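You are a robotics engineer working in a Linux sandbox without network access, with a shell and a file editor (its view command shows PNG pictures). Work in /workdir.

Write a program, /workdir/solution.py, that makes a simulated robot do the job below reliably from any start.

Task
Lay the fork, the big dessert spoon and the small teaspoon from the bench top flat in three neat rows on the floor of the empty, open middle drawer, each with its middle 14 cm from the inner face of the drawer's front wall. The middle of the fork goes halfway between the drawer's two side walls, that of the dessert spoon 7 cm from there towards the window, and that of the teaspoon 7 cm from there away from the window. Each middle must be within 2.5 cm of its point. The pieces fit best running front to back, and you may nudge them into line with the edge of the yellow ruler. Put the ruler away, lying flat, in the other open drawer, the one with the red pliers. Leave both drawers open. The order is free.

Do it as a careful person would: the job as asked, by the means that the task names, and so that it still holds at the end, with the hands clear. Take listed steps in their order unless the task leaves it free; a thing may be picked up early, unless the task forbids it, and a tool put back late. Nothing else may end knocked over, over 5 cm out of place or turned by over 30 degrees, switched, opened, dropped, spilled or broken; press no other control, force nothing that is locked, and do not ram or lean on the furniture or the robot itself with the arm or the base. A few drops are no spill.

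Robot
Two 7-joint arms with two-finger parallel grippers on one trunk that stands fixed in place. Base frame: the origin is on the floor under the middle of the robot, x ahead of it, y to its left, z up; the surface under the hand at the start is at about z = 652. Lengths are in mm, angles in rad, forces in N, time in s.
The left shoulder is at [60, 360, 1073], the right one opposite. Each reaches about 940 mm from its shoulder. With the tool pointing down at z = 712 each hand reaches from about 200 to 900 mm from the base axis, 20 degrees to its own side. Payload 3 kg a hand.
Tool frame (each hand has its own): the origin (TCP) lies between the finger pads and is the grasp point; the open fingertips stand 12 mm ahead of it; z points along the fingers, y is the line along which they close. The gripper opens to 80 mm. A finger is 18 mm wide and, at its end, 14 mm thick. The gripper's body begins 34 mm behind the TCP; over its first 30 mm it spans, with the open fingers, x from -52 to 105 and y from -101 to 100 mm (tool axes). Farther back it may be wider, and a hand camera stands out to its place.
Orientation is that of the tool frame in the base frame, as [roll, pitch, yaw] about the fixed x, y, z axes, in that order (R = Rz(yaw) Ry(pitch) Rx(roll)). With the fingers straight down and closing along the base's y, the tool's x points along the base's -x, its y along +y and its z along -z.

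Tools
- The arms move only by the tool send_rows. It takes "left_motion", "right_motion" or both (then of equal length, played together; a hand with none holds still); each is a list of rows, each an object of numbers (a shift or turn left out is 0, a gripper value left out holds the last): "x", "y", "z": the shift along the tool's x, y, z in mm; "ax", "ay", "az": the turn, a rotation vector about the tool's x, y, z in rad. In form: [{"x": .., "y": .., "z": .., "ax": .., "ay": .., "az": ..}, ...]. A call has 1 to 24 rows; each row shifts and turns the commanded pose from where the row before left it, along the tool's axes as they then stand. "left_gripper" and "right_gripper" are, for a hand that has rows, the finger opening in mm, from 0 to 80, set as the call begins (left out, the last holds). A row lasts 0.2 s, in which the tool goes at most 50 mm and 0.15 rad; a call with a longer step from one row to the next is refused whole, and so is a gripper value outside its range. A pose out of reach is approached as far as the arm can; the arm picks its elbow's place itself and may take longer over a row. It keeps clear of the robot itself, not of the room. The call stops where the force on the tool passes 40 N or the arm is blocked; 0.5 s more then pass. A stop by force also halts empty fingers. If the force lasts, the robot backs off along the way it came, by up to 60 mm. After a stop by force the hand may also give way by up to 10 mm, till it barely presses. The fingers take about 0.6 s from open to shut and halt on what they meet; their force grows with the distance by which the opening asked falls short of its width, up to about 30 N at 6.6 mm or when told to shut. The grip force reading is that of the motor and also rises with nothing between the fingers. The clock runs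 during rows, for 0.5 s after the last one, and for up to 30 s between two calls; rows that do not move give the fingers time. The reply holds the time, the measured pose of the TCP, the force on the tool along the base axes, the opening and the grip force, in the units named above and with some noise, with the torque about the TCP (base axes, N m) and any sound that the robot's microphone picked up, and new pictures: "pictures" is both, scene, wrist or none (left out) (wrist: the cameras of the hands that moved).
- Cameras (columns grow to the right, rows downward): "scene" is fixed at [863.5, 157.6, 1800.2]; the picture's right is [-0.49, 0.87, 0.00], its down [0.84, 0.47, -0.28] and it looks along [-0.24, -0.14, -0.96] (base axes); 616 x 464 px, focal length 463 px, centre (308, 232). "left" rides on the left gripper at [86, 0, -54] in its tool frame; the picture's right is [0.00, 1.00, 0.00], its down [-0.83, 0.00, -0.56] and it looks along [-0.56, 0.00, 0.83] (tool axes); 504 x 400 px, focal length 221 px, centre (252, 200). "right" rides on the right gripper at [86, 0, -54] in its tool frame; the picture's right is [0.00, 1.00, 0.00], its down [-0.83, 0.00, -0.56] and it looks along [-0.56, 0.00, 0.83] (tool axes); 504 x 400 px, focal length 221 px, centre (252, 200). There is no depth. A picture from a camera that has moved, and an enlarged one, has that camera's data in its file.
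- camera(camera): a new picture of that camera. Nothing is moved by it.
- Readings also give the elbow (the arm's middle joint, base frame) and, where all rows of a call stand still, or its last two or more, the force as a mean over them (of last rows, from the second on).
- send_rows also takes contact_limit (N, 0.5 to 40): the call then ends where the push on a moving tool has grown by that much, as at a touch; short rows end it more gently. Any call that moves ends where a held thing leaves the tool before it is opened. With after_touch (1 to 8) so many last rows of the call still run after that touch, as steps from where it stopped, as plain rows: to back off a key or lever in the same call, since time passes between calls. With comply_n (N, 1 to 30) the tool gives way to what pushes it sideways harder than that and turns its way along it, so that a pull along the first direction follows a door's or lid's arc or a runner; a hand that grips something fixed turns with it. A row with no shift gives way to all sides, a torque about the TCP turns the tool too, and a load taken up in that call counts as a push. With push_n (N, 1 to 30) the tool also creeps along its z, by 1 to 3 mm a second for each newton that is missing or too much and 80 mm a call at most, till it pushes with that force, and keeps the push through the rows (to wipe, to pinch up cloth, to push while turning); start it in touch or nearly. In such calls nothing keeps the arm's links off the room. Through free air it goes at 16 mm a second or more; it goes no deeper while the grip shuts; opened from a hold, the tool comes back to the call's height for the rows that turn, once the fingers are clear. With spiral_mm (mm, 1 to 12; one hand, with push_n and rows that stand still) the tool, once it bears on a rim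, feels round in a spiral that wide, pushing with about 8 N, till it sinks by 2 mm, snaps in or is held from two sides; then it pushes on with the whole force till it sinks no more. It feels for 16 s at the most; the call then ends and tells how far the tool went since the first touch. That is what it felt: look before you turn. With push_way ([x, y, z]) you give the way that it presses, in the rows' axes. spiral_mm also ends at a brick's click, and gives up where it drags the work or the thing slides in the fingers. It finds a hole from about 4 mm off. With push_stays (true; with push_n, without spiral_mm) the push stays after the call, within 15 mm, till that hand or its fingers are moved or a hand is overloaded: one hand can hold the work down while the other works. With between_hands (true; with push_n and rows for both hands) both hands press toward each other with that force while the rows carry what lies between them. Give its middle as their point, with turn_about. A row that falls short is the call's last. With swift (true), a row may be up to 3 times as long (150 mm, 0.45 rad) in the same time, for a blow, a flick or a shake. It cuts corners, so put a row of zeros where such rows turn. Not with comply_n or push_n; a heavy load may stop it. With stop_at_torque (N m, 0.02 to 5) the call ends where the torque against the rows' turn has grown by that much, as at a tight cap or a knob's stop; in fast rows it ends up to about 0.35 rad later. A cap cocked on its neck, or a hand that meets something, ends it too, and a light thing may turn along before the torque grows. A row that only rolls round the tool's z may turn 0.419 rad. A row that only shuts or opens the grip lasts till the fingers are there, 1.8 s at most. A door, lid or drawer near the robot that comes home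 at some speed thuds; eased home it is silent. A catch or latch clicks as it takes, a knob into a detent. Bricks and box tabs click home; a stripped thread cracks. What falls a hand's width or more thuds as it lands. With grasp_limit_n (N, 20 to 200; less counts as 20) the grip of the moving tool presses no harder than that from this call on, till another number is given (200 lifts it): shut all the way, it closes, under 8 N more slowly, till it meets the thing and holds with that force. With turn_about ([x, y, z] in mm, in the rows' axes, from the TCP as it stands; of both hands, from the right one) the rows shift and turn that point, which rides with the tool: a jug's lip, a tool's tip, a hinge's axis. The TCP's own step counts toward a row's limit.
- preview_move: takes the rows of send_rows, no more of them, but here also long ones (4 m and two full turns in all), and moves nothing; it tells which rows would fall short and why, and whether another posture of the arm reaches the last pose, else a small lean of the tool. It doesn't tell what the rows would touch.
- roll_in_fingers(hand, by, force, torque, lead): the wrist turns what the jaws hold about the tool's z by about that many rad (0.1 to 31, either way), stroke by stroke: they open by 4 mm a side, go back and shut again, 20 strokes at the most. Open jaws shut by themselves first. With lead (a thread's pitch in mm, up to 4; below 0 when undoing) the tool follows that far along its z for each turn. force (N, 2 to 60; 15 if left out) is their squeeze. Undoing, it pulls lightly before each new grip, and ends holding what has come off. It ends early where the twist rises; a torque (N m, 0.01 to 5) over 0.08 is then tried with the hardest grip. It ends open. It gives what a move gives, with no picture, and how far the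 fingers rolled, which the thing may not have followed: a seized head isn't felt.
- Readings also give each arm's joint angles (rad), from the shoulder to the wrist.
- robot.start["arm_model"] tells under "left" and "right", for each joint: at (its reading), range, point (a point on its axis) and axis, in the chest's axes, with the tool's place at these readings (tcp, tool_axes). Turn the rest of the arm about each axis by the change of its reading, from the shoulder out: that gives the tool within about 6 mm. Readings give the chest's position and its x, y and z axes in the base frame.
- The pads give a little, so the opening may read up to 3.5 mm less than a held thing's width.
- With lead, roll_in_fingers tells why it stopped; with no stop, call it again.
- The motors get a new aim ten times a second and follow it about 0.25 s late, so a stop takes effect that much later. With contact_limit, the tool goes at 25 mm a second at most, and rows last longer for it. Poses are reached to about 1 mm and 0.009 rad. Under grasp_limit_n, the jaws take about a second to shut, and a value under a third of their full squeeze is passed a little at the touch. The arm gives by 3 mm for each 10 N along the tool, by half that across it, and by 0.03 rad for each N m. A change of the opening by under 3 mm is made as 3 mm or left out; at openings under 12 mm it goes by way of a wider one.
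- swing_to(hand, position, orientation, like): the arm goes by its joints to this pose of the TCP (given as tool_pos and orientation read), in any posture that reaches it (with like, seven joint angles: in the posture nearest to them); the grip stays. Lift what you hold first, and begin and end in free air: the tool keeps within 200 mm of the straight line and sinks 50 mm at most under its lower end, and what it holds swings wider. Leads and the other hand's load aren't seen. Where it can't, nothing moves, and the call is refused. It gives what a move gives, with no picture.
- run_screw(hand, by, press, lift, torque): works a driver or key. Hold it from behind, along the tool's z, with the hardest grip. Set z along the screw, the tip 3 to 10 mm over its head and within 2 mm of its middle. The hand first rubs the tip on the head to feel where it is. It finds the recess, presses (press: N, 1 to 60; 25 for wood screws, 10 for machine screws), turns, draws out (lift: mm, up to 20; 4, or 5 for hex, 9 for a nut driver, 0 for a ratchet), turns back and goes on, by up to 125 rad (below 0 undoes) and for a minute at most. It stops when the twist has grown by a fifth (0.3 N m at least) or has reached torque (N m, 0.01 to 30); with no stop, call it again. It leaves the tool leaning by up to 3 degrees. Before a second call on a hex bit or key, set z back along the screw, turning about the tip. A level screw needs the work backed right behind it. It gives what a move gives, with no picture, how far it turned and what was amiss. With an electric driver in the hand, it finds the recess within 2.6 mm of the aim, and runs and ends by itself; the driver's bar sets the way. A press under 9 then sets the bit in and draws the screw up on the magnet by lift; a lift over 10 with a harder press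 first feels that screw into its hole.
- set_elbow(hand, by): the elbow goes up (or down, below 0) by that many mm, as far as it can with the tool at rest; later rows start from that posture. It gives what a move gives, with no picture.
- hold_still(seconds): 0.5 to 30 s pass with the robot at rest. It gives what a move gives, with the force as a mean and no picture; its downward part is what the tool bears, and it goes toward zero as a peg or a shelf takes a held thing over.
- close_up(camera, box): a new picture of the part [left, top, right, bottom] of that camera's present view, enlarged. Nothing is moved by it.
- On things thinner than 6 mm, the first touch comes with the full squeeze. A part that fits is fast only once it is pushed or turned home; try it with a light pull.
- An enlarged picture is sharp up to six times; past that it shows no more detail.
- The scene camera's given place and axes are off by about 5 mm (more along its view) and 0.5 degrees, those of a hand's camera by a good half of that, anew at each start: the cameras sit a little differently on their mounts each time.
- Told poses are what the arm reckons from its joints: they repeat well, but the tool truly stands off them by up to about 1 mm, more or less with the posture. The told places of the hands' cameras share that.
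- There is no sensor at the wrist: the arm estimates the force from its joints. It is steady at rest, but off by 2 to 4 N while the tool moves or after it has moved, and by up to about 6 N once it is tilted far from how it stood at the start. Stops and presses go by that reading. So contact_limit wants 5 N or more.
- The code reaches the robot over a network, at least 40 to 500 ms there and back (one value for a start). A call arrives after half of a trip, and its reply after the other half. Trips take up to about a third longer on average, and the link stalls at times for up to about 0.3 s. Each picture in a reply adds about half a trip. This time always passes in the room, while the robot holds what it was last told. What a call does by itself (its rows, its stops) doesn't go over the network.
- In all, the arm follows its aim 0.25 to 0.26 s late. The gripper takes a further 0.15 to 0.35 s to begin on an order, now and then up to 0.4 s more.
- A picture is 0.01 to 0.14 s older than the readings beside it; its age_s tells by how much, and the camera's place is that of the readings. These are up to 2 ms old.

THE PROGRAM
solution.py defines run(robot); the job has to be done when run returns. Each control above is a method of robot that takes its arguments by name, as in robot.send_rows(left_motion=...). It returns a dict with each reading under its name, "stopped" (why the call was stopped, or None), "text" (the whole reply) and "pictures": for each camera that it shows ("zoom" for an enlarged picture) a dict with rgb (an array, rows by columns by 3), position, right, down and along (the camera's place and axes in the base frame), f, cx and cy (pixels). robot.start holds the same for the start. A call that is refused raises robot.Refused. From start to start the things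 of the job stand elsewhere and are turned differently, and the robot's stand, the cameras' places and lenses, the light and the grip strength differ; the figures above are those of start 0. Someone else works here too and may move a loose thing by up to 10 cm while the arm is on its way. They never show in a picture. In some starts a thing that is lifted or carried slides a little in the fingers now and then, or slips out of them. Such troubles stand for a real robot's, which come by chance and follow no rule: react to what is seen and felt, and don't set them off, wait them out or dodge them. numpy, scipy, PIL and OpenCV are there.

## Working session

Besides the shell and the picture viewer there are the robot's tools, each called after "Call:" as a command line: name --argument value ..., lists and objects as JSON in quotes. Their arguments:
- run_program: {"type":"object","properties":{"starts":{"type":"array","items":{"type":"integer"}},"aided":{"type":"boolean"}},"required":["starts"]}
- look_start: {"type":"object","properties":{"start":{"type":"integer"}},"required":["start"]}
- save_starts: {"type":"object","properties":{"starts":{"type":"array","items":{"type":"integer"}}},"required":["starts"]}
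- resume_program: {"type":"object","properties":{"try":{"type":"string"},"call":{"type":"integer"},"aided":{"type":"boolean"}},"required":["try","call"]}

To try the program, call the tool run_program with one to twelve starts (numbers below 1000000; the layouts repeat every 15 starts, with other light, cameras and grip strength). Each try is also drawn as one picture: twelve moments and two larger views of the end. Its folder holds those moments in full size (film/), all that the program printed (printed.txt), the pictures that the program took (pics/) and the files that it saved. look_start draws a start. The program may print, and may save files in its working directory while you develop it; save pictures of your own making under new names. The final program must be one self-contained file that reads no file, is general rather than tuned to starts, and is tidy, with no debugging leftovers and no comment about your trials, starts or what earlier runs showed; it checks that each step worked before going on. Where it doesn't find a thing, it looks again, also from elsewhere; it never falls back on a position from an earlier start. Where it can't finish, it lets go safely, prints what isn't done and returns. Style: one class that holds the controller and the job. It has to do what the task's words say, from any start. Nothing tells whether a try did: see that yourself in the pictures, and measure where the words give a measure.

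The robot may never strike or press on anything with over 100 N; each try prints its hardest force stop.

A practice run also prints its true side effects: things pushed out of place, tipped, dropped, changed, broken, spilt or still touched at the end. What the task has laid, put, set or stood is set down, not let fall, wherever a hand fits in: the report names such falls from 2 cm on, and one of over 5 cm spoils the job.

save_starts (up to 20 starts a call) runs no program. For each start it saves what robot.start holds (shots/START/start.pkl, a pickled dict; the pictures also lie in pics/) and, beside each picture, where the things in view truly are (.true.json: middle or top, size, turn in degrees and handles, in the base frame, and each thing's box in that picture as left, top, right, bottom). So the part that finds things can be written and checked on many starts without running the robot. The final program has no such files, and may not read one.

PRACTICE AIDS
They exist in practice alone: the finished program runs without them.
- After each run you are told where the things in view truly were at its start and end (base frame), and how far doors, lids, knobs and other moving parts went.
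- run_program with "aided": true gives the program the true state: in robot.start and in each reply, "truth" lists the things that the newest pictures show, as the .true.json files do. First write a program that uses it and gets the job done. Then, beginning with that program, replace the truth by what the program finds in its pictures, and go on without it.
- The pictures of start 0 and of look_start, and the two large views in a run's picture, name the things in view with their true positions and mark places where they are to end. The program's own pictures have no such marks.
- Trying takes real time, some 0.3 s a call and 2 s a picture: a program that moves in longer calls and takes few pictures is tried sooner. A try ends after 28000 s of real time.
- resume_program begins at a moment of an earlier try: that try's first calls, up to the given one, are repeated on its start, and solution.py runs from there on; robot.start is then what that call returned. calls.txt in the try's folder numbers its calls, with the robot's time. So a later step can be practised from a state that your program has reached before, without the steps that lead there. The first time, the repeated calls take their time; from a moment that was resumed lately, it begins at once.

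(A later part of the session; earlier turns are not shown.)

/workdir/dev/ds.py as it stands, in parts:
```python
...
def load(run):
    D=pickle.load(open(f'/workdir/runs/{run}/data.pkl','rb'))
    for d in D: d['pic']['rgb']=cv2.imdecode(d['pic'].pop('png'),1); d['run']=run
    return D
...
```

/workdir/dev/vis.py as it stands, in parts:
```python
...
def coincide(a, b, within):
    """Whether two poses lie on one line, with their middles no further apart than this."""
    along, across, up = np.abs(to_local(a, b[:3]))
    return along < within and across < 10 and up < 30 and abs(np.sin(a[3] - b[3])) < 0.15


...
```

View /tmp/s.png

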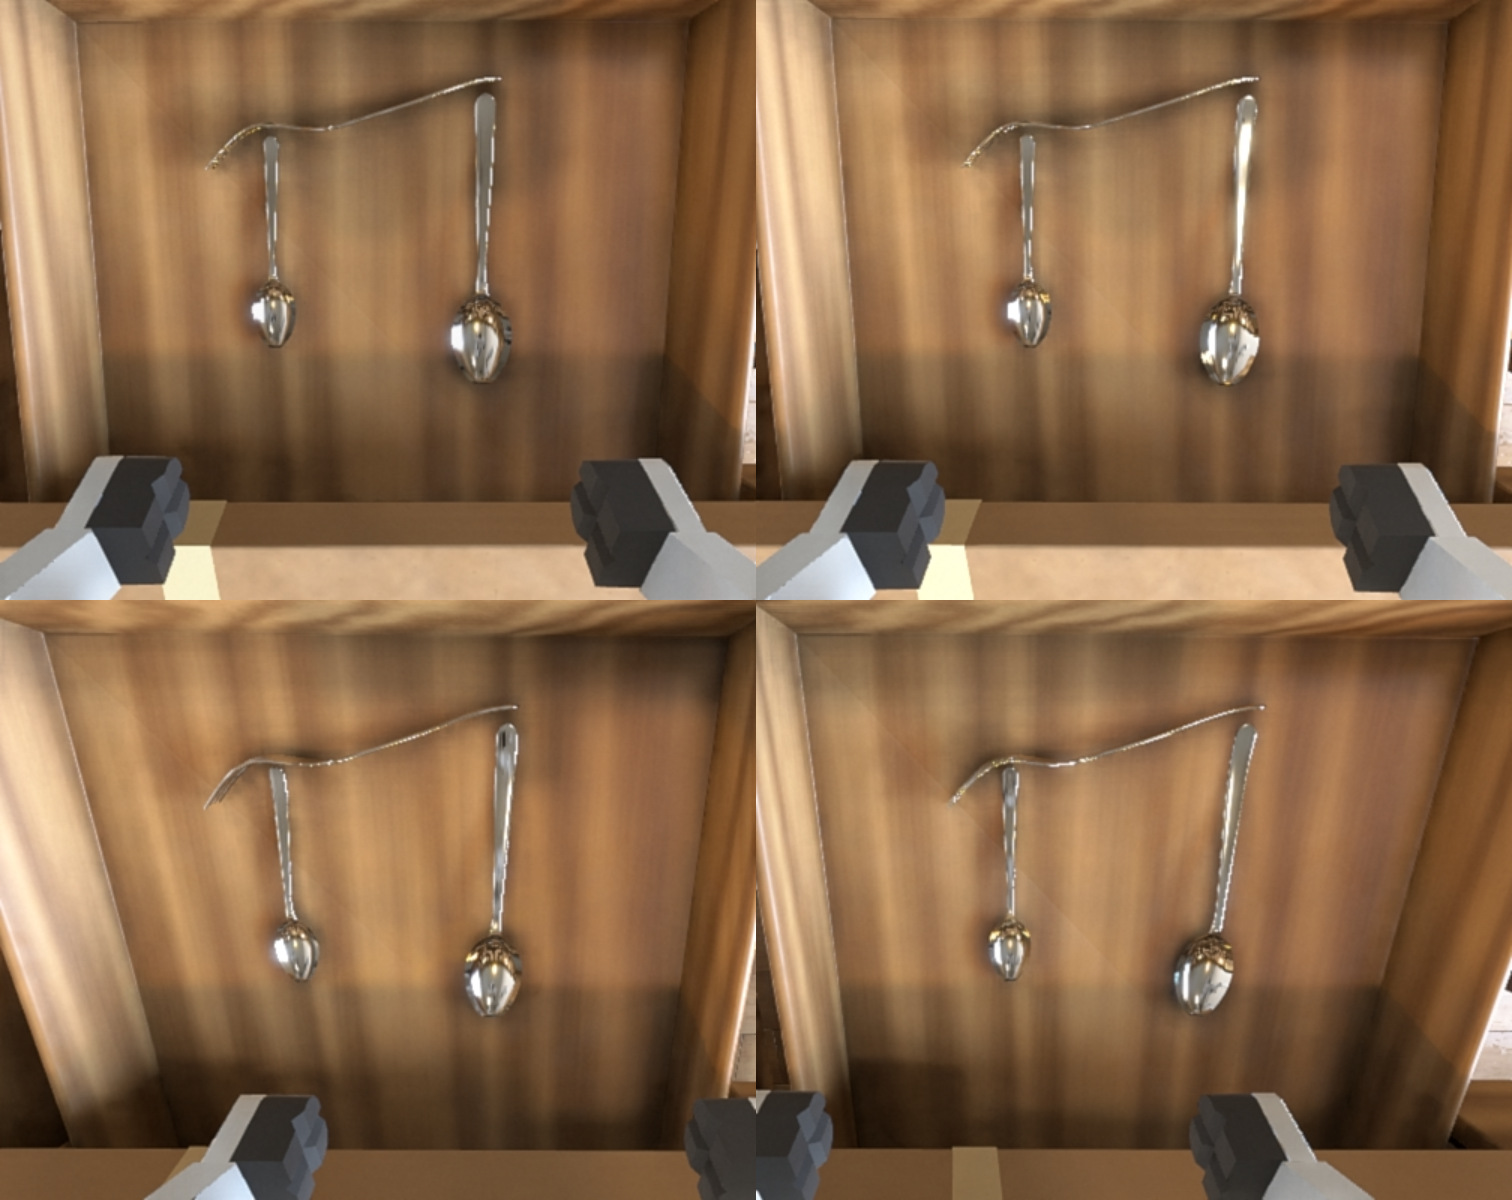

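```bash
cd /workdir && cp dev/vis.py dev/vis_v5.py && cp dev/ctl.py dev/ctl_v6.py && python - <<'E'
s=open('dev/vis.py').read()
a="return along < within and across < 10 and up < 30 and abs(np.sin(a[3] - b[3])) < 0.15"
assert a in s
s=s.replace(a,"return along < within and across < 12 and up < 30 and abs(np.sin(a[3] - b[3])) < 0.3")
open('dev/vis.py','w').write(s)
E
cat dev/vis.py dev/ctl.py > solution.py && python -c "import solution" && grep -n -i -e truth -e open\( -e pickle solution.py; wc -l solution.py
```

```text
1042 solution.py
```

Call:
run_program --starts '[48,49,50,51,52,53,54,55,56,57,58,59]'

```text
start 48: the program ran to its end; ended at 162 s after 96 calls; force stops 0; side effects: none; picture: runs/031_start48/film.png
truly, at the start (base frame, mm): fork middle [776.0, 142.0, 811.0], turned -10.0 degrees; silverware drawer inside top [540.0, 150.0, 652.0], turned -90.0 degrees; dessert spoon middle [763.0, 270.0, 809.0], turned 15.0 degrees; teaspoon middle [737.0, 56.0, 807.0], turned -20.0 degrees; ruler middle [774.0, -385.0, 801.0], turned -68.0 degrees; tool drawer inside top [540.0, -315.0, 652.0], turned -90.0 degrees; tool drawer middle [525.0, -315.0, 674.0], slid to 330.0 (shut 0.0, open 330.0); silverware drawer middle [525.0, 150.0, 674.0], slid to 330.0 (shut 0.0, open 330.0); pliers middle [437.0, -222.0, 660.0], turned -86.0 degrees; punch lever middle [925.0, -510.0, 1048.0], turned to -0.0 degrees (shut 0.0, open 80.0)
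truly, at the end (base frame, mm): fork middle [522.0, 147.0, 663.0], turned 0.0 degrees; silverware drawer inside top [540.0, 150.0, 652.0], turned -90.0 degrees; dessert spoon middle [520.0, 217.0, 661.0], turned 0.0 degrees; teaspoon middle [519.0, 77.0, 659.0], turned 0.0 degrees; ruler middle [519.0, -319.0, 653.0], turned 91.0 degrees; tool drawer inside top [540.0, -315.0, 652.0], turned -90.0 degrees; tool drawer middle [525.0, -315.0, 674.0], slid to 330.0 (shut 0.0, open 330.0); silverware drawer middle [525.0, 150.0, 674.0], slid to 330.0 (shut 0.0, open 330.0); pliers middle [437.0, -222.0, 660.0], turned -86.0 degrees; punch pin middle [900.0, -510.0, 873.0], slid to 0.0 (shut 0.0, open 16.0); punch lever middle [925.0, -510.0, 1048.0], turned to -0.0 degrees (shut 0.0, open 80.0)
truly, parts that move: tool drawer slides from 0 (shut) to 330 (open) mm: 330 at the start, 330 to 330 on the way, 330 at the end; silverware drawer slides from 0 (shut) to 330 (open) mm: 330 at the start, 330 to 330 on the way, 330 at the end; punch lever turns from 0 (shut) to 80 (open) degrees: -0 at the start, -0 to -0 on the way, -0 at the end; punch pin slides from 0 (shut) to 16 (open) mm: 0 at the start, 0 to 0 on the way, 0 at the end

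start 49: the program ran to its end; ended at 223 s after 117 calls; force stops 0; side effects: none; picture: runs/031_start49/film.png
truly, at the start (base frame, mm): fork middle [786.0, 202.0, 811.0], turned -10.0 degrees; silverware drawer inside top [540.0, 200.0, 652.0], turned -90.0 degrees; dessert spoon middle [780.0, 300.0, 809.0], turned 15.0 degrees; teaspoon middle [730.0, 93.0, 807.0], turned -20.0 degrees; ruler middle [750.0, -127.0, 801.0], turned -145.0 degrees; tool drawer inside top [540.0, -265.0, 652.0], turned -90.0 degrees; tool drawer middle [525.0, -265.0, 674.0], slid to 330.0 (shut 0.0, open 330.0); punch lever middle [925.0, -460.0, 1048.0], turned to -0.0 degrees (shut 0.0, open 80.0); punch pin middle [900.0, -460.0, 873.0], slid to 0.0 (shut 0.0, open 16.0); pliers middle [437.0, -171.0, 660.0], turned -86.0 degrees; silverware drawer middle [525.0, 200.0, 674.0], slid to 330.0 (shut 0.0, open 330.0)
truly, at the end (base frame, mm): fork middle [523.0, 195.0, 663.0], turned 0.0 degrees; silverware drawer inside top [540.0, 200.0, 652.0], turned -90.0 degrees; dessert spoon middle [522.0, 266.0, 661.0], turned 0.0 degrees; teaspoon middle [524.0, 127.0, 659.0], turned 0.0 degrees; ruler middle [519.0, -262.0, 653.0], turned -90.0 degrees; tool drawer inside top [540.0, -265.0, 652.0], turned -90.0 degrees; tool drawer middle [525.0, -265.0, 674.0], slid to 330.0 (shut 0.0, open 330.0); silverware drawer middle [525.0, 200.0, 674.0], slid to 330.0 (shut 0.0, open 330.0); pliers middle [437.0, -171.0, 660.0], turned -86.0 degrees; punch lever middle [925.0, -460.0, 1048.0], turned to -0.0 degrees (shut 0.0, open 80.0)
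truly, parts that move: tool drawer slides from 0 (shut) to 330 (open) mm: 330 at the start, 330 to 330 on the way, 330 at the end; punch lever turns from 0 (shut) to 80 (open) degrees: -0 at the start, -0 to -0 on the way, -0 at the end; punch pin slides from 0 (shut) to 16 (open) mm: 0 at the start, 0 to 0 on the way, 0 at the end; silverware drawer slides from 0 (shut) to 330 (open) mm: 330 at the start, 330 to 330 on the way, 330 at the end; stock drawer slides from 0 (shut) to 330 (open) mm: 0 at the start, 0 to 0 on the way, 0 at the end

start 50: the program ran to its end; ended at 175 s after 95 calls; force stops 0; side effects: none; picture: runs/031_start50/film.png
truly, at the start (base frame, mm): fork middle [761.0, 264.0, 811.0], turned -10.0 degrees; silverware drawer inside top [540.0, 250.0, 652.0], turned -90.0 degrees; dessert spoon middle [780.0, 350.0, 809.0], turned 15.0 degrees; teaspoon middle [788.0, 145.0, 807.0], turned -20.0 degrees; ruler middle [737.0, -169.0, 801.0], turned 136.0 degrees; tool drawer inside top [540.0, -215.0, 652.0], turned -90.0 degrees; silverware drawer middle [525.0, 250.0, 674.0], slid to 330.0 (shut 0.0, open 330.0); pliers middle [437.0, -122.0, 660.0], turned -86.0 degrees; tool drawer middle [525.0, -215.0, 674.0], slid to 330.0 (shut 0.0, open 330.0); small letter stamp middle [965.0, 353.0, 803.0], turned -96.0 degrees; small letter stamp middle [970.0, 321.0, 803.0], turned -82.0 degrees
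truly, at the end (base frame, mm): fork middle [529.0, 252.0, 663.0], turned 0.0 degrees; silverware drawer inside top [540.0, 250.0, 652.0], turned -90.0 degrees; dessert spoon middle [528.0, 323.0, 661.0], turned 0.0 degrees; teaspoon middle [526.0, 182.0, 659.0], turned -1.0 degrees; ruler middle [520.0, -216.0, 653.0], turned -91.0 degrees; tool drawer inside top [540.0, -215.0, 652.0], turned -90.0 degrees; tool drawer middle [525.0, -215.0, 674.0], slid to 330.0 (shut 0.0, open 330.0); silverware drawer middle [525.0, 250.0, 674.0], slid to 330.0 (shut 0.0, open 330.0); pliers middle [437.0, -122.0, 660.0], turned -86.0 degrees; punch pin middle [900.0, -410.0, 873.0], slid to 0.0 (shut 0.0, open 16.0)
truly, parts that move: silverware drawer slides from 0 (shut) to 330 (open) mm: 330 at the start, 330 to 330 on the way, 330 at the end; tool drawer slides from 0 (shut) to 330 (open) mm: 330 at the start, 330 to 330 on the way, 330 at the end; silver blank length turns from 0 (shut) to 75 (open) degrees: 0 at the start, 0 to 0 on the way, 0 at the end; silver blank length turns from 0 (shut) to 75 (open) degrees: 0 at the start, 0 to 0 on the way, 0 at the end; silver blank length turns from 0 (shut) to 75 (open) degrees: 0 at the start, 0 to 0 on the way, 0 at the end; silver blank length turns from 0 (shut) to 75 (open) degrees: 0 at the start, 0 to 0 on the way, 0 at the end; punch pin slides from 0 (shut) to 16 (open) mm: 0 at the start, 0 to 0 on the way, 0 at the end

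start 51: the program ran to its end; ended at 178 s after 95 calls; force stops 0; side effects: none; picture: runs/031_start51/film.png
truly, at the start (base frame, mm): fork middle [761.0, 176.0, 811.0], turned -10.0 degrees; silverware drawer inside top [540.0, 200.0, 652.0], turned -90.0 degrees; dessert spoon middle [802.0, 282.0, 809.0], turned 15.0 degrees; teaspoon middle [753.0, 95.0, 807.0], turned -20.0 degrees; ruler middle [708.0, -231.0, 801.0], turned -90.0 degrees; tool drawer inside top [540.0, -265.0, 652.0], turned -90.0 degrees; tool drawer middle [525.0, -265.0, 674.0], slid to 330.0 (shut 0.0, open 330.0); silverware drawer middle [525.0, 200.0, 674.0], slid to 330.0 (shut 0.0, open 330.0); punch lever middle [925.0, -460.0, 1048.0], turned to -0.0 degrees (shut 0.0, open 80.0); pliers middle [437.0, -172.0, 660.0], turned -86.0 degrees; small letter stamp middle [965.0, 303.0, 803.0], turned -96.0 degrees
truly, at the end (base frame, mm): fork middle [526.0, 198.0, 663.0], turned 0.0 degrees; silverware drawer inside top [540.0, 200.0, 652.0], turned -90.0 degrees; dessert spoon middle [522.0, 268.0, 661.0], turned -1.0 degrees; teaspoon middle [522.0, 128.0, 659.0], turned 0.0 degrees; ruler middle [520.0, -267.0, 653.0], turned -91.0 degrees; tool drawer inside top [540.0, -265.0, 652.0], turned -90.0 degrees; tool drawer middle [525.0, -265.0, 674.0], slid to 330.0 (shut 0.0, open 330.0); silverware drawer middle [525.0, 200.0, 674.0], slid to 330.0 (shut 0.0, open 330.0); pliers middle [437.0, -172.0, 660.0], turned -86.0 degrees; punch pin middle [900.0, -460.0, 873.0], slid to 0.0 (shut 0.0, open 16.0); punch lever middle [925.0, -460.0, 1048.0], turned to -0.0 degrees (shut 0.0, open 80.0)
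truly, parts that move: tool drawer slides from 0 (shut) to 330 (open) mm: 330 at the start, 330 to 330 on the way, 330 at the end; silverware drawer slides from 0 (shut) to 330 (open) mm: 330 at the start, 330 to 330 on the way, 330 at the end; punch lever turns from 0 (shut) to 80 (open) degrees: -0 at the start, -0 to -0 on the way, -0 at the end; stock drawer slides from 0 (shut) to 330 (open) mm: 0 at the start, 0 to 0 on the way, 0 at the end; punch pin slides from 0 (shut) to 16 (open) mm: 0 at the start, 0 to 0 on the way, 0 at the end

start 52: the program ran to its end; ended at 155 s after 96 calls; force stops 0; side effects: none; picture: runs/031_start52/film.png
truly, at the start (base frame, mm): fork middle [766.0, 174.0, 811.0], turned -10.0 degrees; silverware drawer inside top [540.0, 200.0, 652.0], turned -90.0 degrees; dessert spoon middle [780.0, 300.0, 809.0], turned 15.0 degrees; teaspoon middle [734.0, 68.0, 807.0], turned -20.0 degrees; ruler middle [764.0, -230.0, 801.0], turned -53.0 degrees; tool drawer inside top [540.0, -265.0, 652.0], turned -90.0 degrees; tool drawer middle [525.0, -265.0, 674.0], slid to 330.0 (shut 0.0, open 330.0); silverware drawer middle [525.0, 200.0, 674.0], slid to 330.0 (shut 0.0, open 330.0); pliers middle [437.0, -171.0, 660.0], turned -86.0 degrees; small letter stamp middle [965.0, 303.0, 803.0], turned -96.0 degrees; small letter stamp middle [970.0, 271.0, 803.0], turned -82.0 degrees; finished cuff bracelet middle [952.0, 501.0, 803.0], turned -10.0 degrees; heart stamp middle [995.0, 243.0, 803.0], turned -87.0 degrees
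truly, at the end (base frame, mm): fork middle [525.0, 200.0, 663.0], turned 0.0 degrees; silverware drawer inside top [540.0, 200.0, 652.0], turned -90.0 degrees; dessert spoon middle [521.0, 270.0, 661.0], turned -1.0 degrees; teaspoon middle [521.0, 131.0, 659.0], turned 0.0 degrees; ruler middle [518.0, -269.0, 653.0], turned -90.0 degrees; tool drawer inside top [540.0, -265.0, 652.0], turned -90.0 degrees; tool drawer middle [525.0, -265.0, 674.0], slid to 330.0 (shut 0.0, open 330.0); silverware drawer middle [525.0, 200.0, 674.0], slid to 330.0 (shut 0.0, open 330.0); pliers middle [437.0, -171.0, 660.0], turned -86.0 degrees; punch pin middle [900.0, -460.0, 873.0], slid to 0.0 (shut 0.0, open 16.0); punch lever middle [925.0, -460.0, 1048.0], turned to -0.0 degrees (shut 0.0, open 80.0)
truly, parts that move: tool drawer slides from 0 (shut) to 330 (open) mm: 330 at the start, 330 to 330 on the way, 330 at the end; silverware drawer slides from 0 (shut) to 330 (open) mm: 330 at the start, 330 to 330 on the way, 330 at the end; silver blank length turns from 0 (shut) to 75 (open) degrees: 0 at the start, 0 to 0 on the way, 0 at the end; silver blank length turns from 0 (shut) to 75 (open) degrees: 0 at the start, 0 to 0 on the way, 0 at the end; punch lever turns from 0 (shut) to 80 (open) degrees: -0 at the start, -0 to -0 on the way, -0 at the end; punch pin slides from 0 (shut) to 16 (open) mm: 0 at the start, 0 to 0 on the way, 0 at the end

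start 53: the program ran to its end; ended at 165 s after 100 calls; force stops 0; side effects: none; picture: runs/031_start53/film.png
truly, at the start (base frame, mm): fork middle [716.0, 184.0, 811.0], turned -10.0 degrees; silverware drawer inside top [490.0, 200.0, 652.0], turned -90.0 degrees; dessert spoon middle [713.0, 315.0, 809.0], turned 15.0 degrees; teaspoon middle [697.0, 93.0, 807.0], turned -20.0 degrees; ruler middle [704.0, -140.0, 801.0], turned -113.0 degrees; tool drawer inside top [490.0, -265.0, 652.0], turned -90.0 degrees; pliers middle [387.0, -171.0, 660.0], turned -86.0 degrees; tool drawer middle [475.0, -265.0, 674.0], slid to 330.0 (shut 0.0, open 330.0); silverware drawer middle [475.0, 200.0, 674.0], slid to 330.0 (shut 0.0, open 330.0)
truly, at the end (base frame, mm): fork middle [475.0, 196.0, 663.0], turned 0.0 degrees; silverware drawer inside top [490.0, 200.0, 652.0], turned -90.0 degrees; dessert spoon middle [472.0, 266.0, 661.0], turned -1.0 degrees; teaspoon middle [472.0, 126.0, 659.0], turned 0.0 degrees; ruler middle [471.0, -266.0, 653.0], turned 90.0 degrees; tool drawer inside top [490.0, -265.0, 652.0], turned -90.0 degrees; tool drawer middle [475.0, -265.0, 674.0], slid to 330.0 (shut 0.0, open 330.0); silverware drawer middle [475.0, 200.0, 674.0], slid to 330.0 (shut 0.0, open 330.0); pliers middle [387.0, -171.0, 660.0], turned -86.0 degrees; punch pin middle [850.0, -460.0, 873.0], slid to 0.0 (shut 0.0, open 16.0); punch lever middle [875.0, -460.0, 1048.0], turned to -0.0 degrees (shut 0.0, open 80.0)
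truly, parts that move: tool drawer slides from 0 (shut) to 330 (open) mm: 330 at the start, 330 to 330 on the way, 330 at the end; silverware drawer slides from 0 (shut) to 330 (open) mm: 330 at the start, 330 to 330 on the way, 330 at the end; punch lever turns from 0 (shut) to 80 (open) degrees: -0 at the start, -0 to -0 on the way, -0 at the end; punch pin slides from 0 (shut) to 16 (open) mm: 0 at the start, 0 to 0 on the way, 0 at the end; silver blank length turns from 0 (shut) to 75 (open) degrees: 0 at the start, 0 to 0 on the way, 0 at the end; silver blank length turns from 0 (shut) to 75 (open) degrees: 0 at the start, 0 to 0 on the way, 0 at the end; silver blank length turns from 0 (shut) to 75 (open) degrees: 0 at the start, 0 to 0 on the way, 0 at the end

start 54: the program ran to its end; ended at 186 s after 105 calls; force stops 0; side effects: none; picture: runs/031_start54/film.png
truly, at the start (base frame, mm): fork middle [738.0, 140.0, 811.0], turned -10.0 degrees; silverware drawer inside top [490.0, 150.0, 652.0], turned -90.0 degrees; dessert spoon middle [759.0, 263.0, 809.0], turned 15.0 degrees; teaspoon middle [699.0, 26.0, 807.0], turned -20.0 degrees; ruler middle [705.0, -179.0, 801.0], turned -59.0 degrees; tool drawer inside top [490.0, -315.0, 652.0], turned -90.0 degrees; silverware drawer middle [475.0, 150.0, 674.0], slid to 330.0 (shut 0.0, open 330.0)
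truly, at the end (base frame, mm): fork middle [477.0, 147.0, 663.0], turned 0.0 degrees; silverware drawer inside top [490.0, 150.0, 652.0], turned -90.0 degrees; dessert spoon middle [473.0, 218.0, 661.0], turned 1.0 degrees; teaspoon middle [475.0, 78.0, 659.0], turned 0.0 degrees; ruler middle [470.0, -308.0, 653.0], turned 90.0 degrees; tool drawer inside top [490.0, -315.0, 652.0], turned -90.0 degrees; tool drawer middle [475.0, -315.0, 674.0], slid to 330.0 (shut 0.0, open 330.0); silverware drawer middle [475.0, 150.0, 674.0], slid to 330.0 (shut 0.0, open 330.0); pliers middle [387.0, -221.0, 660.0], turned -86.0 degrees; punch pin middle [850.0, -510.0, 873.0], slid to 0.0 (shut 0.0, open 16.0); punch lever middle [875.0, -510.0, 1048.0], turned to -0.0 degrees (shut 0.0, open 80.0)
truly, parts that move: silverware drawer slides from 0 (shut) to 330 (open) mm: 330 at the start, 330 to 330 on the way, 330 at the end; tool drawer slides from 0 (shut) to 330 (open) mm: 330 at the start, 330 to 330 on the way, 330 at the end; punch lever turns from 0 (shut) to 80 (open) degrees: -0 at the start, -0 to -0 on the way, -0 at the end; punch pin slides from 0 (shut) to 16 (open) mm: 0 at the start, 0 to 0 on the way, 0 at the end; silver blank length turns from 0 (shut) to 75 (open) degrees: 0 at the start, 0 to 0 on the way, 0 at the end; silver blank length turns from 0 (shut) to 75 (open) degrees: 0 at the start, 0 to 0 on the way, 0 at the end; silver blank length turns from 0 (shut) to 75 (open) degrees: 0 at the start, 0 to 0 on the way, 0 at the end; silver blank length turns from 0 (shut) to 75 (open) degrees: 0 at the start, 0 to 0 on the way, 0 at the end

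start 55: the program ran to its end; ended at 173 s after 101 calls; force stops 0; side effects: none; picture: runs/031_start55/film.png
truly, at the start (base frame, mm): fork middle [780.0, 130.0, 811.0], turned -10.0 degrees; silverware drawer inside top [540.0, 150.0, 652.0], turned -90.0 degrees; dessert spoon middle [798.0, 246.0, 809.0], turned 15.0 degrees; teaspoon middle [753.0, 7.0, 807.0], turned -20.0 degrees; ruler middle [755.0, -148.0, 801.0], turned 151.0 degrees; tool drawer inside top [540.0, -315.0, 652.0], turned -90.0 degrees; tool drawer middle [525.0, -315.0, 674.0], slid to 330.0 (shut 0.0, open 330.0); pliers middle [437.0, -222.0, 660.0], turned -86.0 degrees; punch lever middle [925.0, -510.0, 1048.0], turned to -0.0 degrees (shut 0.0, open 80.0); punch pin middle [900.0, -510.0, 873.0], slid to 0.0 (shut 0.0, open 16.0)
truly, at the end (base frame, mm): fork middle [523.0, 145.0, 663.0], turned 0.0 degrees; silverware drawer inside top [540.0, 150.0, 652.0], turned -90.0 degrees; dessert spoon middle [522.0, 214.0, 661.0], turned -1.0 degrees; teaspoon middle [520.0, 74.0, 659.0], turned 0.0 degrees; ruler middle [517.0, -318.0, 653.0], turned -90.0 degrees; tool drawer inside top [540.0, -315.0, 652.0], turned -90.0 degrees; tool drawer middle [525.0, -315.0, 674.0], slid to 330.0 (shut 0.0, open 330.0); silverware drawer middle [525.0, 150.0, 674.0], slid to 330.0 (shut 0.0, open 330.0); pliers middle [437.0, -222.0, 660.0], turned -86.0 degrees; punch pin middle [900.0, -510.0, 873.0], slid to 0.0 (shut 0.0, open 16.0); punch lever middle [925.0, -510.0, 1048.0], turned to -0.0 degrees (shut 0.0, open 80.0)
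truly, parts that move: tool drawer slides from 0 (shut) to 330 (open) mm: 330 at the start, 330 to 330 on the way, 330 at the end; punch lever turns from 0 (shut) to 80 (open) degrees: -0 at the start, -0 to -0 on the way, -0 at the end; punch pin slides from 0 (shut) to 16 (open) mm: 0 at the start, 0 to 0 on the way, 0 at the end; silverware drawer slides from 0 (shut) to 330 (open) mm: 330 at the start, 330 to 330 on the way, 330 at the end; silver blank length turns from 0 (shut) to 75 (open) degrees: 0 at the start, 0 to 0 on the way, 0 at the end

start 56: the program ran to its end; ended at 197 s after 117 calls; force stops 0; side effects: none; picture: runs/031_start56/film.png
truly, at the start (base frame, mm): fork middle [781.0, 214.0, 811.0], turned -10.0 degrees; silverware drawer inside top [540.0, 200.0, 652.0], turned -90.0 degrees; dessert spoon middle [799.0, 300.0, 809.0], turned 15.0 degrees; teaspoon middle [796.0, 95.0, 807.0], turned -20.0 degrees; ruler middle [774.0, -236.0, 801.0], turned 103.0 degrees; tool drawer inside top [540.0, -265.0, 652.0], turned -90.0 degrees; tool drawer middle [525.0, -265.0, 674.0], slid to 330.0 (shut 0.0, open 330.0); silverware drawer middle [525.0, 200.0, 674.0], slid to 330.0 (shut 0.0, open 330.0); pliers middle [437.0, -172.0, 660.0], turned -86.0 degrees
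truly, at the end (base frame, mm): fork middle [523.0, 204.0, 663.0], turned 0.0 degrees; silverware drawer inside top [540.0, 200.0, 652.0], turned -90.0 degrees; dessert spoon middle [524.0, 275.0, 661.0], turned 2.0 degrees; teaspoon middle [523.0, 134.0, 659.0], turned -1.0 degrees; ruler middle [517.0, -264.0, 653.0], turned 90.0 degrees; tool drawer inside top [540.0, -265.0, 652.0], turned -90.0 degrees; tool drawer middle [525.0, -265.0, 674.0], slid to 330.0 (shut 0.0, open 330.0); silverware drawer middle [525.0, 200.0, 674.0], slid to 330.0 (shut 0.0, open 330.0); pliers middle [437.0, -172.0, 660.0], turned -86.0 degrees; punch pin middle [900.0, -460.0, 873.0], slid to 0.0 (shut 0.0, open 16.0); punch lever middle [925.0, -460.0, 1048.0], turned to -0.0 degrees (shut 0.0, open 80.0)
truly, parts that move: tool drawer slides from 0 (shut) to 330 (open) mm: 330 at the start, 330 to 330 on the way, 330 at the end; silverware drawer slides from 0 (shut) to 330 (open) mm: 330 at the start, 330 to 330 on the way, 330 at the end; silver blank length turns from 0 (shut) to 75 (open) degrees: 0 at the start, 0 to 0 on the way, 0 at the end; silver blank length turns from 0 (shut) to 75 (open) degrees: 0 at the start, 0 to 0 on the way, 0 at the end; silver blank length turns from 0 (shut) to 75 (open) degrees: 0 at the start, 0 to 0 on the way, 0 at the end; silver blank length turns from 0 (shut) to 75 (open) degrees: 0 at the start, 0 to 0 on the way, 0 at the end; silver blank length turns from 0 (shut) to 75 (open) degrees: 0 at the start, 0 to 0 on the way, 0 at the end; punch pin slides from 0 (shut) to 16 (open) mm: 0 at the start, 0 to 0 on the way, 0 at the end

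start 57: the program ran to its end; ended at 188 s after 101 calls; force stops 0; side effects: none; picture: runs/031_start57/film.png
truly, at the start (base frame, mm): fork middle [779.0, 212.0, 811.0], turned -10.0 degrees; silverware drawer inside top [540.0, 250.0, 652.0], turned -90.0 degrees; dessert spoon middle [802.0, 338.0, 809.0], turned 15.0 degrees; teaspoon middle [796.0, 125.0, 807.0], turned -20.0 degrees; ruler middle [761.0, -106.0, 801.0], turned 65.0 degrees; tool drawer inside top [540.0, -215.0, 652.0], turned -90.0 degrees; tool drawer middle [525.0, -215.0, 674.0], slid to 330.0 (shut 0.0, open 330.0); silverware drawer middle [525.0, 250.0, 674.0], slid to 330.0 (shut 0.0, open 330.0); pliers middle [437.0, -121.0, 660.0], turned -86.0 degrees
truly, at the end (base frame, mm): fork middle [524.0, 245.0, 663.0], turned 0.0 degrees; silverware drawer inside top [540.0, 250.0, 652.0], turned -90.0 degrees; dessert spoon middle [521.0, 317.0, 661.0], turned -1.0 degrees; teaspoon middle [521.0, 176.0, 659.0], turned 0.0 degrees; ruler middle [523.0, -217.0, 653.0], turned 90.0 degrees; tool drawer inside top [540.0, -215.0, 652.0], turned -90.0 degrees; tool drawer middle [525.0, -215.0, 674.0], slid to 330.0 (shut 0.0, open 330.0); silverware drawer middle [525.0, 250.0, 674.0], slid to 330.0 (shut 0.0, open 330.0); pliers middle [437.0, -121.0, 660.0], turned -86.0 degrees; punch pin middle [900.0, -410.0, 873.0], slid to 0.0 (shut 0.0, open 16.0); punch lever middle [925.0, -410.0, 1048.0], turned to -0.0 degrees (shut 0.0, open 80.0)
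truly, parts that move: tool drawer slides from 0 (shut) to 330 (open) mm: 330 at the start, 330 to 330 on the way, 330 at the end; silverware drawer slides from 0 (shut) to 330 (open) mm: 330 at the start, 330 to 330 on the way, 330 at the end; stock drawer slides from 0 (shut) to 330 (open) mm: 0 at the start, 0 to 0 on the way, 0 at the end; silver blank length turns from 0 (shut) to 75 (open) degrees: 0 at the start, 0 to 0 on the way, 0 at the end; silver blank length turns from 0 (shut) to 75 (open) degrees: 0 at the start, 0 to 0 on the way, 0 at the end; silver blank length turns from 0 (shut) to 75 (open) degrees: 0 at the start, 0 to 0 on the way, 0 at the end; punch lever turns from 0 (shut) to 80 (open) degrees: -0 at the start, -0 to -0 on the way, -0 at the end; punch pin slides from 0 (shut) to 16 (open) mm: 0 at the start, 0 to 0 on the way, 0 at the end

start 58: the program ran to its end; ended at 171 s after 100 calls; force stops 0; side effects: none; picture: runs/031_start58/film.png
truly, at the start (base frame, mm): fork middle [787.0, 251.0, 811.0], turned -10.0 degrees; silverware drawer inside top [540.0, 250.0, 652.0], turned -90.0 degrees; dessert spoon middle [787.0, 368.0, 809.0], turned 15.0 degrees; teaspoon middle [786.0, 158.0, 807.0], turned -20.0 degrees; ruler middle [812.0, -158.0, 801.0], turned 137.0 degrees; tool drawer inside top [540.0, -215.0, 652.0], turned -90.0 degrees; silverware drawer middle [525.0, 250.0, 674.0], slid to 330.0 (shut 0.0, open 330.0)
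truly, at the end (base frame, mm): fork middle [525.0, 252.0, 663.0], turned 0.0 degrees; silverware drawer inside top [540.0, 250.0, 652.0], turned -90.0 degrees; dessert spoon middle [521.0, 322.0, 661.0], turned 1.0 degrees; teaspoon middle [523.0, 181.0, 659.0], turned -1.0 degrees; ruler middle [520.0, -217.0, 653.0], turned -90.0 degrees; tool drawer inside top [540.0, -215.0, 652.0], turned -90.0 degrees; tool drawer middle [525.0, -215.0, 674.0], slid to 330.0 (shut 0.0, open 330.0); silverware drawer middle [525.0, 250.0, 674.0], slid to 330.0 (shut 0.0, open 330.0); pliers middle [437.0, -121.0, 660.0], turned -86.0 degrees; punch pin middle [900.0, -410.0, 873.0], slid to 0.0 (shut 0.0, open 16.0); punch lever middle [925.0, -410.0, 1048.0], turned to -0.0 degrees (shut 0.0, open 80.0)
truly, parts that move: silverware drawer slides from 0 (shut) to 330 (open) mm: 330 at the start, 330 to 330 on the way, 330 at the end; tool drawer slides from 0 (shut) to 330 (open) mm: 330 at the start, 330 to 330 on the way, 330 at the end; punch pin slides from 0 (shut) to 16 (open) mm: 0 at the start, 0 to 0 on the way, 0 at the end; punch lever turns from 0 (shut) to 80 (open) degrees: -0 at the start, -0 to -0 on the way, -0 at the end; silver blank length turns from 0 (shut) to 75 (open) degrees: 0 at the start, 0 to 0 on the way, 0 at the end; silver blank length turns from 0 (shut) to 75 (open) degrees: 0 at the start, 0 to 0 on the way, 0 at the end; silver blank length turns from 0 (shut) to 75 (open) degrees: 0 at the start, 0 to 0 on the way, 0 at the end; silver blank length turns from 0 (shut) to 75 (open) degrees: 0 at the start, 0 to 0 on the way, 0 at the end

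start 59: the program ran to its end; ended at 193 s after 117 calls; force stops 0; side effects: none; picture: runs/031_start59/film.png
truly, at the start (base frame, mm): fork middle [718.0, 143.0, 811.0], turned -10.0 degrees; silverware drawer inside top [490.0, 150.0, 652.0], turned -90.0 degrees; dessert spoon middle [757.0, 245.0, 809.0], turned 15.0 degrees; teaspoon middle [706.0, 10.0, 807.0], turned -20.0 degrees; ruler middle [659.0, -239.0, 801.0], turned 95.0 degrees; tool drawer inside top [490.0, -315.0, 652.0], turned -90.0 degrees; silverware drawer middle [475.0, 150.0, 674.0], slid to 330.0 (shut 0.0, open 330.0); punch lever middle [875.0, -510.0, 1048.0], turned to -0.0 degrees (shut 0.0, open 80.0); punch pin middle [850.0, -510.0, 873.0], slid to 0.0 (shut 0.0, open 16.0); steel dish middle [989.0, -201.0, 814.0], turned -90.0 degrees; blue masking tape roll middle [994.0, -192.0, 816.0], turned -90.0 degrees; tool drawer middle [475.0, -315.0, 674.0], slid to 330.0 (shut 0.0, open 330.0); pliers middle [387.0, -222.0, 660.0], turned -86.0 degrees
truly, at the end (base frame, mm): fork middle [471.0, 147.0, 663.0], turned 0.0 degrees; silverware drawer inside top [490.0, 150.0, 652.0], turned -90.0 degrees; dessert spoon middle [474.0, 217.0, 661.0], turned 1.0 degrees; teaspoon middle [477.0, 76.0, 659.0], turned 0.0 degrees; ruler middle [467.0, -302.0, 653.0], turned -90.0 degrees; tool drawer inside top [490.0, -315.0, 652.0], turned -90.0 degrees; tool drawer middle [475.0, -315.0, 674.0], slid to 330.0 (shut 0.0, open 330.0); silverware drawer middle [475.0, 150.0, 674.0], slid to 330.0 (shut 0.0, open 330.0); pliers middle [387.0, -222.0, 660.0], turned -86.0 degrees; punch pin middle [850.0, -510.0, 873.0], slid to 0.0 (shut 0.0, open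 16.0); punch lever middle [875.0, -510.0, 1048.0], turned to -0.0 degrees (shut 0.0, open 80.0)
truly, parts that move: silverware drawer slides from 0 (shut) to 330 (open) mm: 330 at the start, 330 to 330 on the way, 330 at the end; punch lever turns from 0 (shut) to 80 (open) degrees: -0 at the start, -0 to -0 on the way, -0 at the end; punch pin slides from 0 (shut) to 16 (open) mm: 0 at the start, 0 to 0 on the way, 0 at the end; tool drawer slides from 0 (shut) to 330 (open) mm: 330 at the start, 330 to 330 on the way, 330 at the end; silver blank length turns from 0 (shut) to 75 (open) degrees: 0 at the start, 0 to 0 on the way, 0 at the end; silver blank length turns from 0 (shut) to 75 (open) degrees: 0 at the start, 0 to 0 on the way, 0 at the end; silver blank length turns from 0 (shut) to 75 (open) degrees: 0 at the start, 0 to 0 on the way, 0 at the end; silver blank length turns from 0 (shut) to 75 (open) degrees: 0 at the start, 0 to 0 on the way, 0 at the end
```

```bash
cd /workdir && for i in $(seq 48 59); do echo "start $i: printed=[$(cat runs/031_start$i/printed.txt | head -c 300)]"; done; ls runs/031_start50 runs/031_start50/film; python - <<'E'
import numpy as np
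# drawer (x,y), fork, dessert spoon, teaspoon as told after the run
R={48:((540,150),(522,147),(520,217),(519,77)),49:((540,200),(523,195),(522,266),(524,127)),50:((540,250),(529,252),(528,323),(526,182)),
51:((540,200),(526,198),(522,268),(522,128)),52:((540,200),(525,200),(521,270),(521,131)),53:((490,200),(475,196),(472,266),(472,126)),
54:((490,150),(477,147),(473,218),(475,78)),55:((540,150),(523,145),(522,214),(520,74)),56:((540,200),(523,204),(524,275),(523,134)),
57:((540,250),(524,245),(521,317),(521,176)),58:((540,250),(525,252),(521,322),(523,181)),59:((490,150),(471,147),(474,217),(477,76))}
for k,(d,*p) in R.items(): print(k,[round(float(np.hypot(q[0]-d[0]+20,q[1]-d[1]-o)),1) for q,o in zip(p,(0,70,-70))])
E
```

```text
start 48: printed=[]
start 49: printed=[]
start 50: printed=[]
start 51: printed=[]
start 52: printed=[]
start 53: printed=[]
start 54: printed=[]
start 55: printed=[]
start 56: printed=[]
start 57: printed=[]
start 58: printed=[]
start 59: printed=[]
runs/031_start50:
calls.txt
film
film.png
pics
printed.txt
solution.py

runs/031_start50/film:
00_0s.png
01_12s.png
02_33s.png
03_44s.png
04_57s.png
05_74s.png
06_87s.png
07_107s.png
08_120s.png
09_135s.png
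10_160s.png
11_175s.png
48 [3.6, 3.0, 3.2]
49 [5.8, 4.5, 5.0]
50 [9.2, 8.5, 6.3]
51 [6.3, 2.8, 2.8]
52 [5.0, 1.0, 1.4]
53 [6.4, 4.5, 4.5]
54 [7.6, 3.6, 5.4]
55 [5.8, 6.3, 6.0]
56 [5.0, 6.4, 5.0]
57 [6.4, 3.2, 4.1]
58 [5.4, 2.2, 3.2]
59 [3.2, 5.0, 8.1]
```

View /workdir/runs/031_start50/film.png

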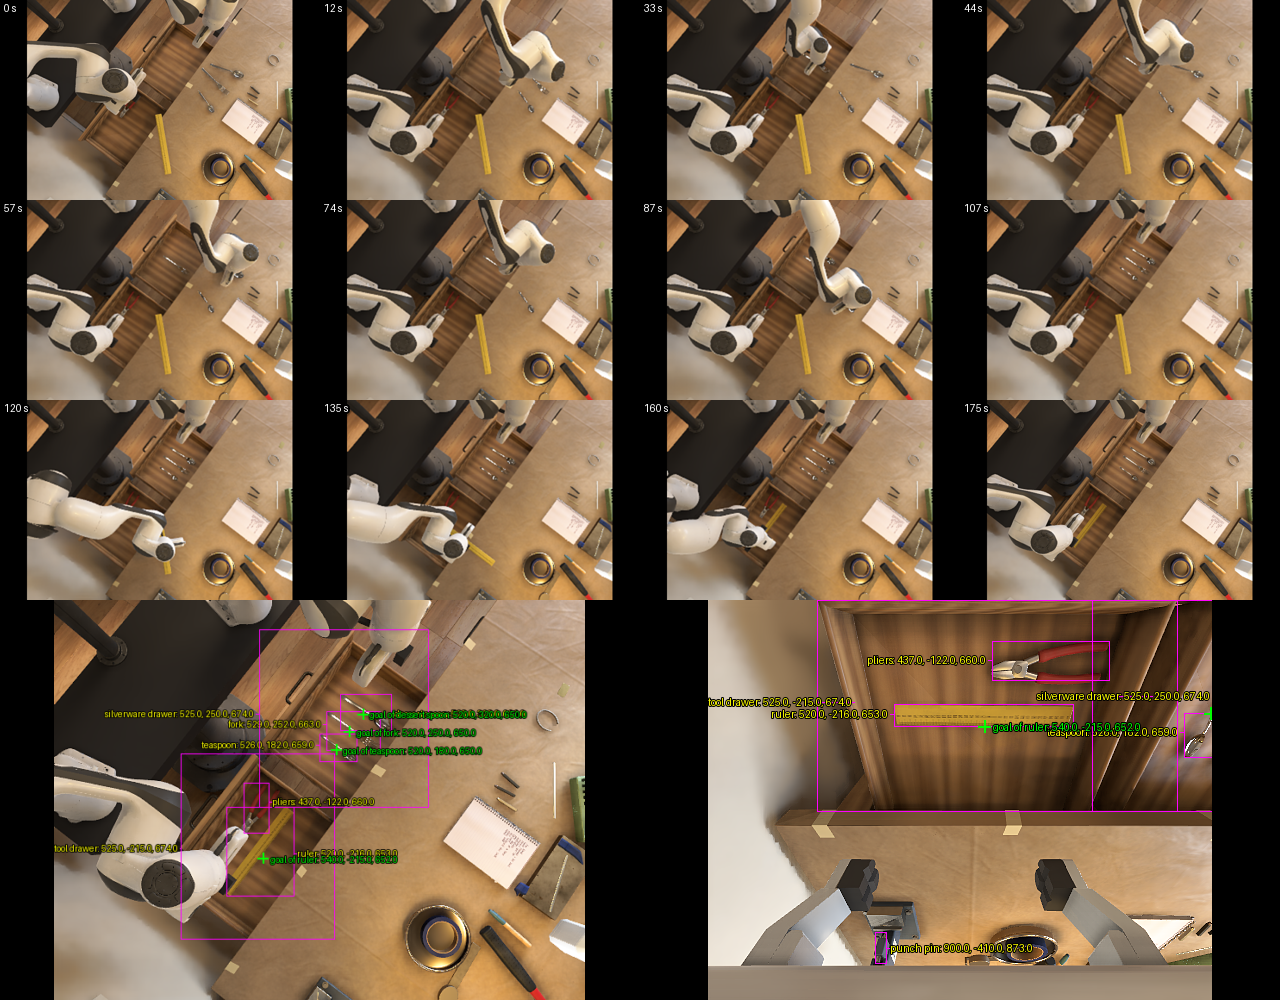

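```bash
cd /workdir && cut -c1-200 runs/031_start49/calls.txt | head -30; ls runs/031_start49/pics; for i in $(seq 48 59); do echo $i $(wc -l < runs/031_start$i/calls.txt) $(ls runs/031_start$i/pics/*.png | wc -l) $(grep -c -i -e thud -e 'left the' -e slip runs/031_start$i/calls.txt); done
```

```text
1 1.9 s send_rows
2 2.3 s camera
3 4.2 s send_rows
4 4.6 s camera
5 7.2 s send_rows
6 7.6 s camera
7 9.4 s send_rows
8 9.7 s camera
9 14.1 s send_rows
10 15.9 s send_rows
11 16.3 s camera
12 20.8 s send_rows
13 21.1 s camera
14 23.2 s send_rows
15 25.2 s send_rows
16 27.9 s send_rows
17 29.9 s send_rows
18 31.4 s send_rows
19 32.9 s send_rows
20 35.9 s send_rows
21 38.0 s send_rows
22 40.4 s send_rows
23 41.5 s send_rows
24 43.3 s send_rows
25 44.5 s send_rows
26 46.6 s send_rows
27 46.9 s close_up
28 51.4 s send_rows
29 51.7 s camera
30 54.0 s send_rows
000_left.json
000_left.png
000_right.json
000_right.png
000_scene.json
000_scene.png
002_right.json
002_right.png
004_left.json
004_left.png
007_right.json
007_right.png
009_left.json
009_left.png
013_left.json
013_left.png
016_left.json
016_left.png
034_zoom.json
034_zoom.png
037_left.json
037_left.png
048_left.json
048_left.png
051_left.json
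051_left.png
062_left.json
062_left.png
065_left.json
065_left.png
082_zoom.json
082_zoom.png
085_left.json
085_left.png
102_zoom.json
102_zoom.png
106_right.json
106_right.png
108_right.json
108_right.png
121_right.json
121_right.png
123_right.json
123_right.png
140_right.json
140_right.png
143_zoom.json
143_zoom.png
48 96 20 0
49 117 24 0
50 95 20 0
51 95 20 0
52 96 20 0
53 100 22 0
54 105 24 0
55 101 22 0
56 117 24 0
57 101 22 0
58 100 22 0
59 117 24 0
```

```bash
cd /workdir && python - <<'E'
import glob,json,cv2,numpy as np,sys
sys.path.insert(0,'dev')
from ds import sheet
for i in range(48,60):
    fs=sorted(glob.glob(f'runs/031_start{i}/pics/*.json'))[7:]
    print(i,' '.join(f.split('/')[-1][:-5].replace('_left','L').replace('_right','R').replace('_zoom','Z')+':%d'%json.load(open(f)).get('position',[0,0,0])[2] if 'position' in json.load(open(f)) else f[-14:] for f in fs))
print(open(fs[0]).read()[:600])
E
```

```text
48 013L:1100 015L:895 034Z:1008 037L:897 054Z:1008 057L:897 074Z:1009 078R:1102 081R:899 094R:1101 097R:899 114R:1009 118Z:1007
49 013L:1102 016L:896 034Z:1008 037L:897 048L:1102 051L:897 062L:1160 065L:897 082Z:952 085L:897 102Z:1008 106R:1103 108R:899 121R:1101 123R:898 140R:1008 143Z:1008
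50 013L:1105 016L:900 033Z:1008 036L:897 055Z:1008 057L:897 075Z:1008 079R:1102 082R:898 095R:1103 098R:898 115R:1008 119Z:1008
51 013L:1101 016L:895 034Z:1007 036L:897 054Z:1008 057L:898 075Z:1007 079R:1102 082R:897 096R:1102 098R:897 116R:1007 119Z:1007
52 012L:1100 015L:895 034Z:1008 037L:898 054Z:1008 057L:898 074Z:1008 078R:1103 081R:898 094R:1102 097R:898 114R:1008 118Z:1007
53 013L:1101 015L:898 033Z:1008 036L:898 053Z:1009 056L:898 073Z:1009 077R:1103 080R:898 083R:1103 086R:898 099R:1102 102R:898 119R:1008 122Z:1007
54 013L:1103 016L:898 019L:1101 022L:898 025L:1159 028L:899 045Z:950 048L:896 065Z:1006 068L:895 085Z:1006 089R:1102 092R:898 105R:1102 107R:899 124R:1008 128Z:951
55 013L:1100 016L:896 035Z:1009 038L:897 055Z:1008 058L:898 075Z:1008 079R:1102 082R:898 086R:1103 088R:898 101R:1102 104R:899 121R:1008 125Z:1008
56 013L:1104 015L:898 027L:1102 029L:898 047Z:1008 050L:898 061L:1102 064L:898 081Z:1007 084L:897 101Z:1008 105R:1102 107R:900 120R:1103 123R:897 139R:1007 143Z:1007
57 013L:1100 016L:896 035Z:1008 037L:897 055Z:1008 058L:896 076Z:1007 080R:1102 083R:898 086R:1102 089R:897 102R:1101 104R:898 122R:1008 125Z:1007
58 013L:1100 016L:895 019L:1100 022L:897 039Z:1008 042L:897 059Z:1007 062L:897 079Z:1008 083R:1102 085R:898 099R:1101 102R:899 119R:1008 122Z:1008
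59 013L:1102 015L:898 033Z:1008 036L:896 053Z:1008 056L:896 059L:1102 062L:898 081Z:1011 085L:752 101Z:1008 104R:1103 107R:899 120R:1102 122R:898 139R:1008 143Z:1007
{"position": [598.7, 145.1, 1102.5], "right": [0.0038, 1.0, -0.0007], "down": [0.8803, -0.0031, 0.4745], "along": [0.4745, -0.0025, -0.8803], "f": 220.8, "cx": 252.0, "cy": 200.0, "age_s": 0.088}
```

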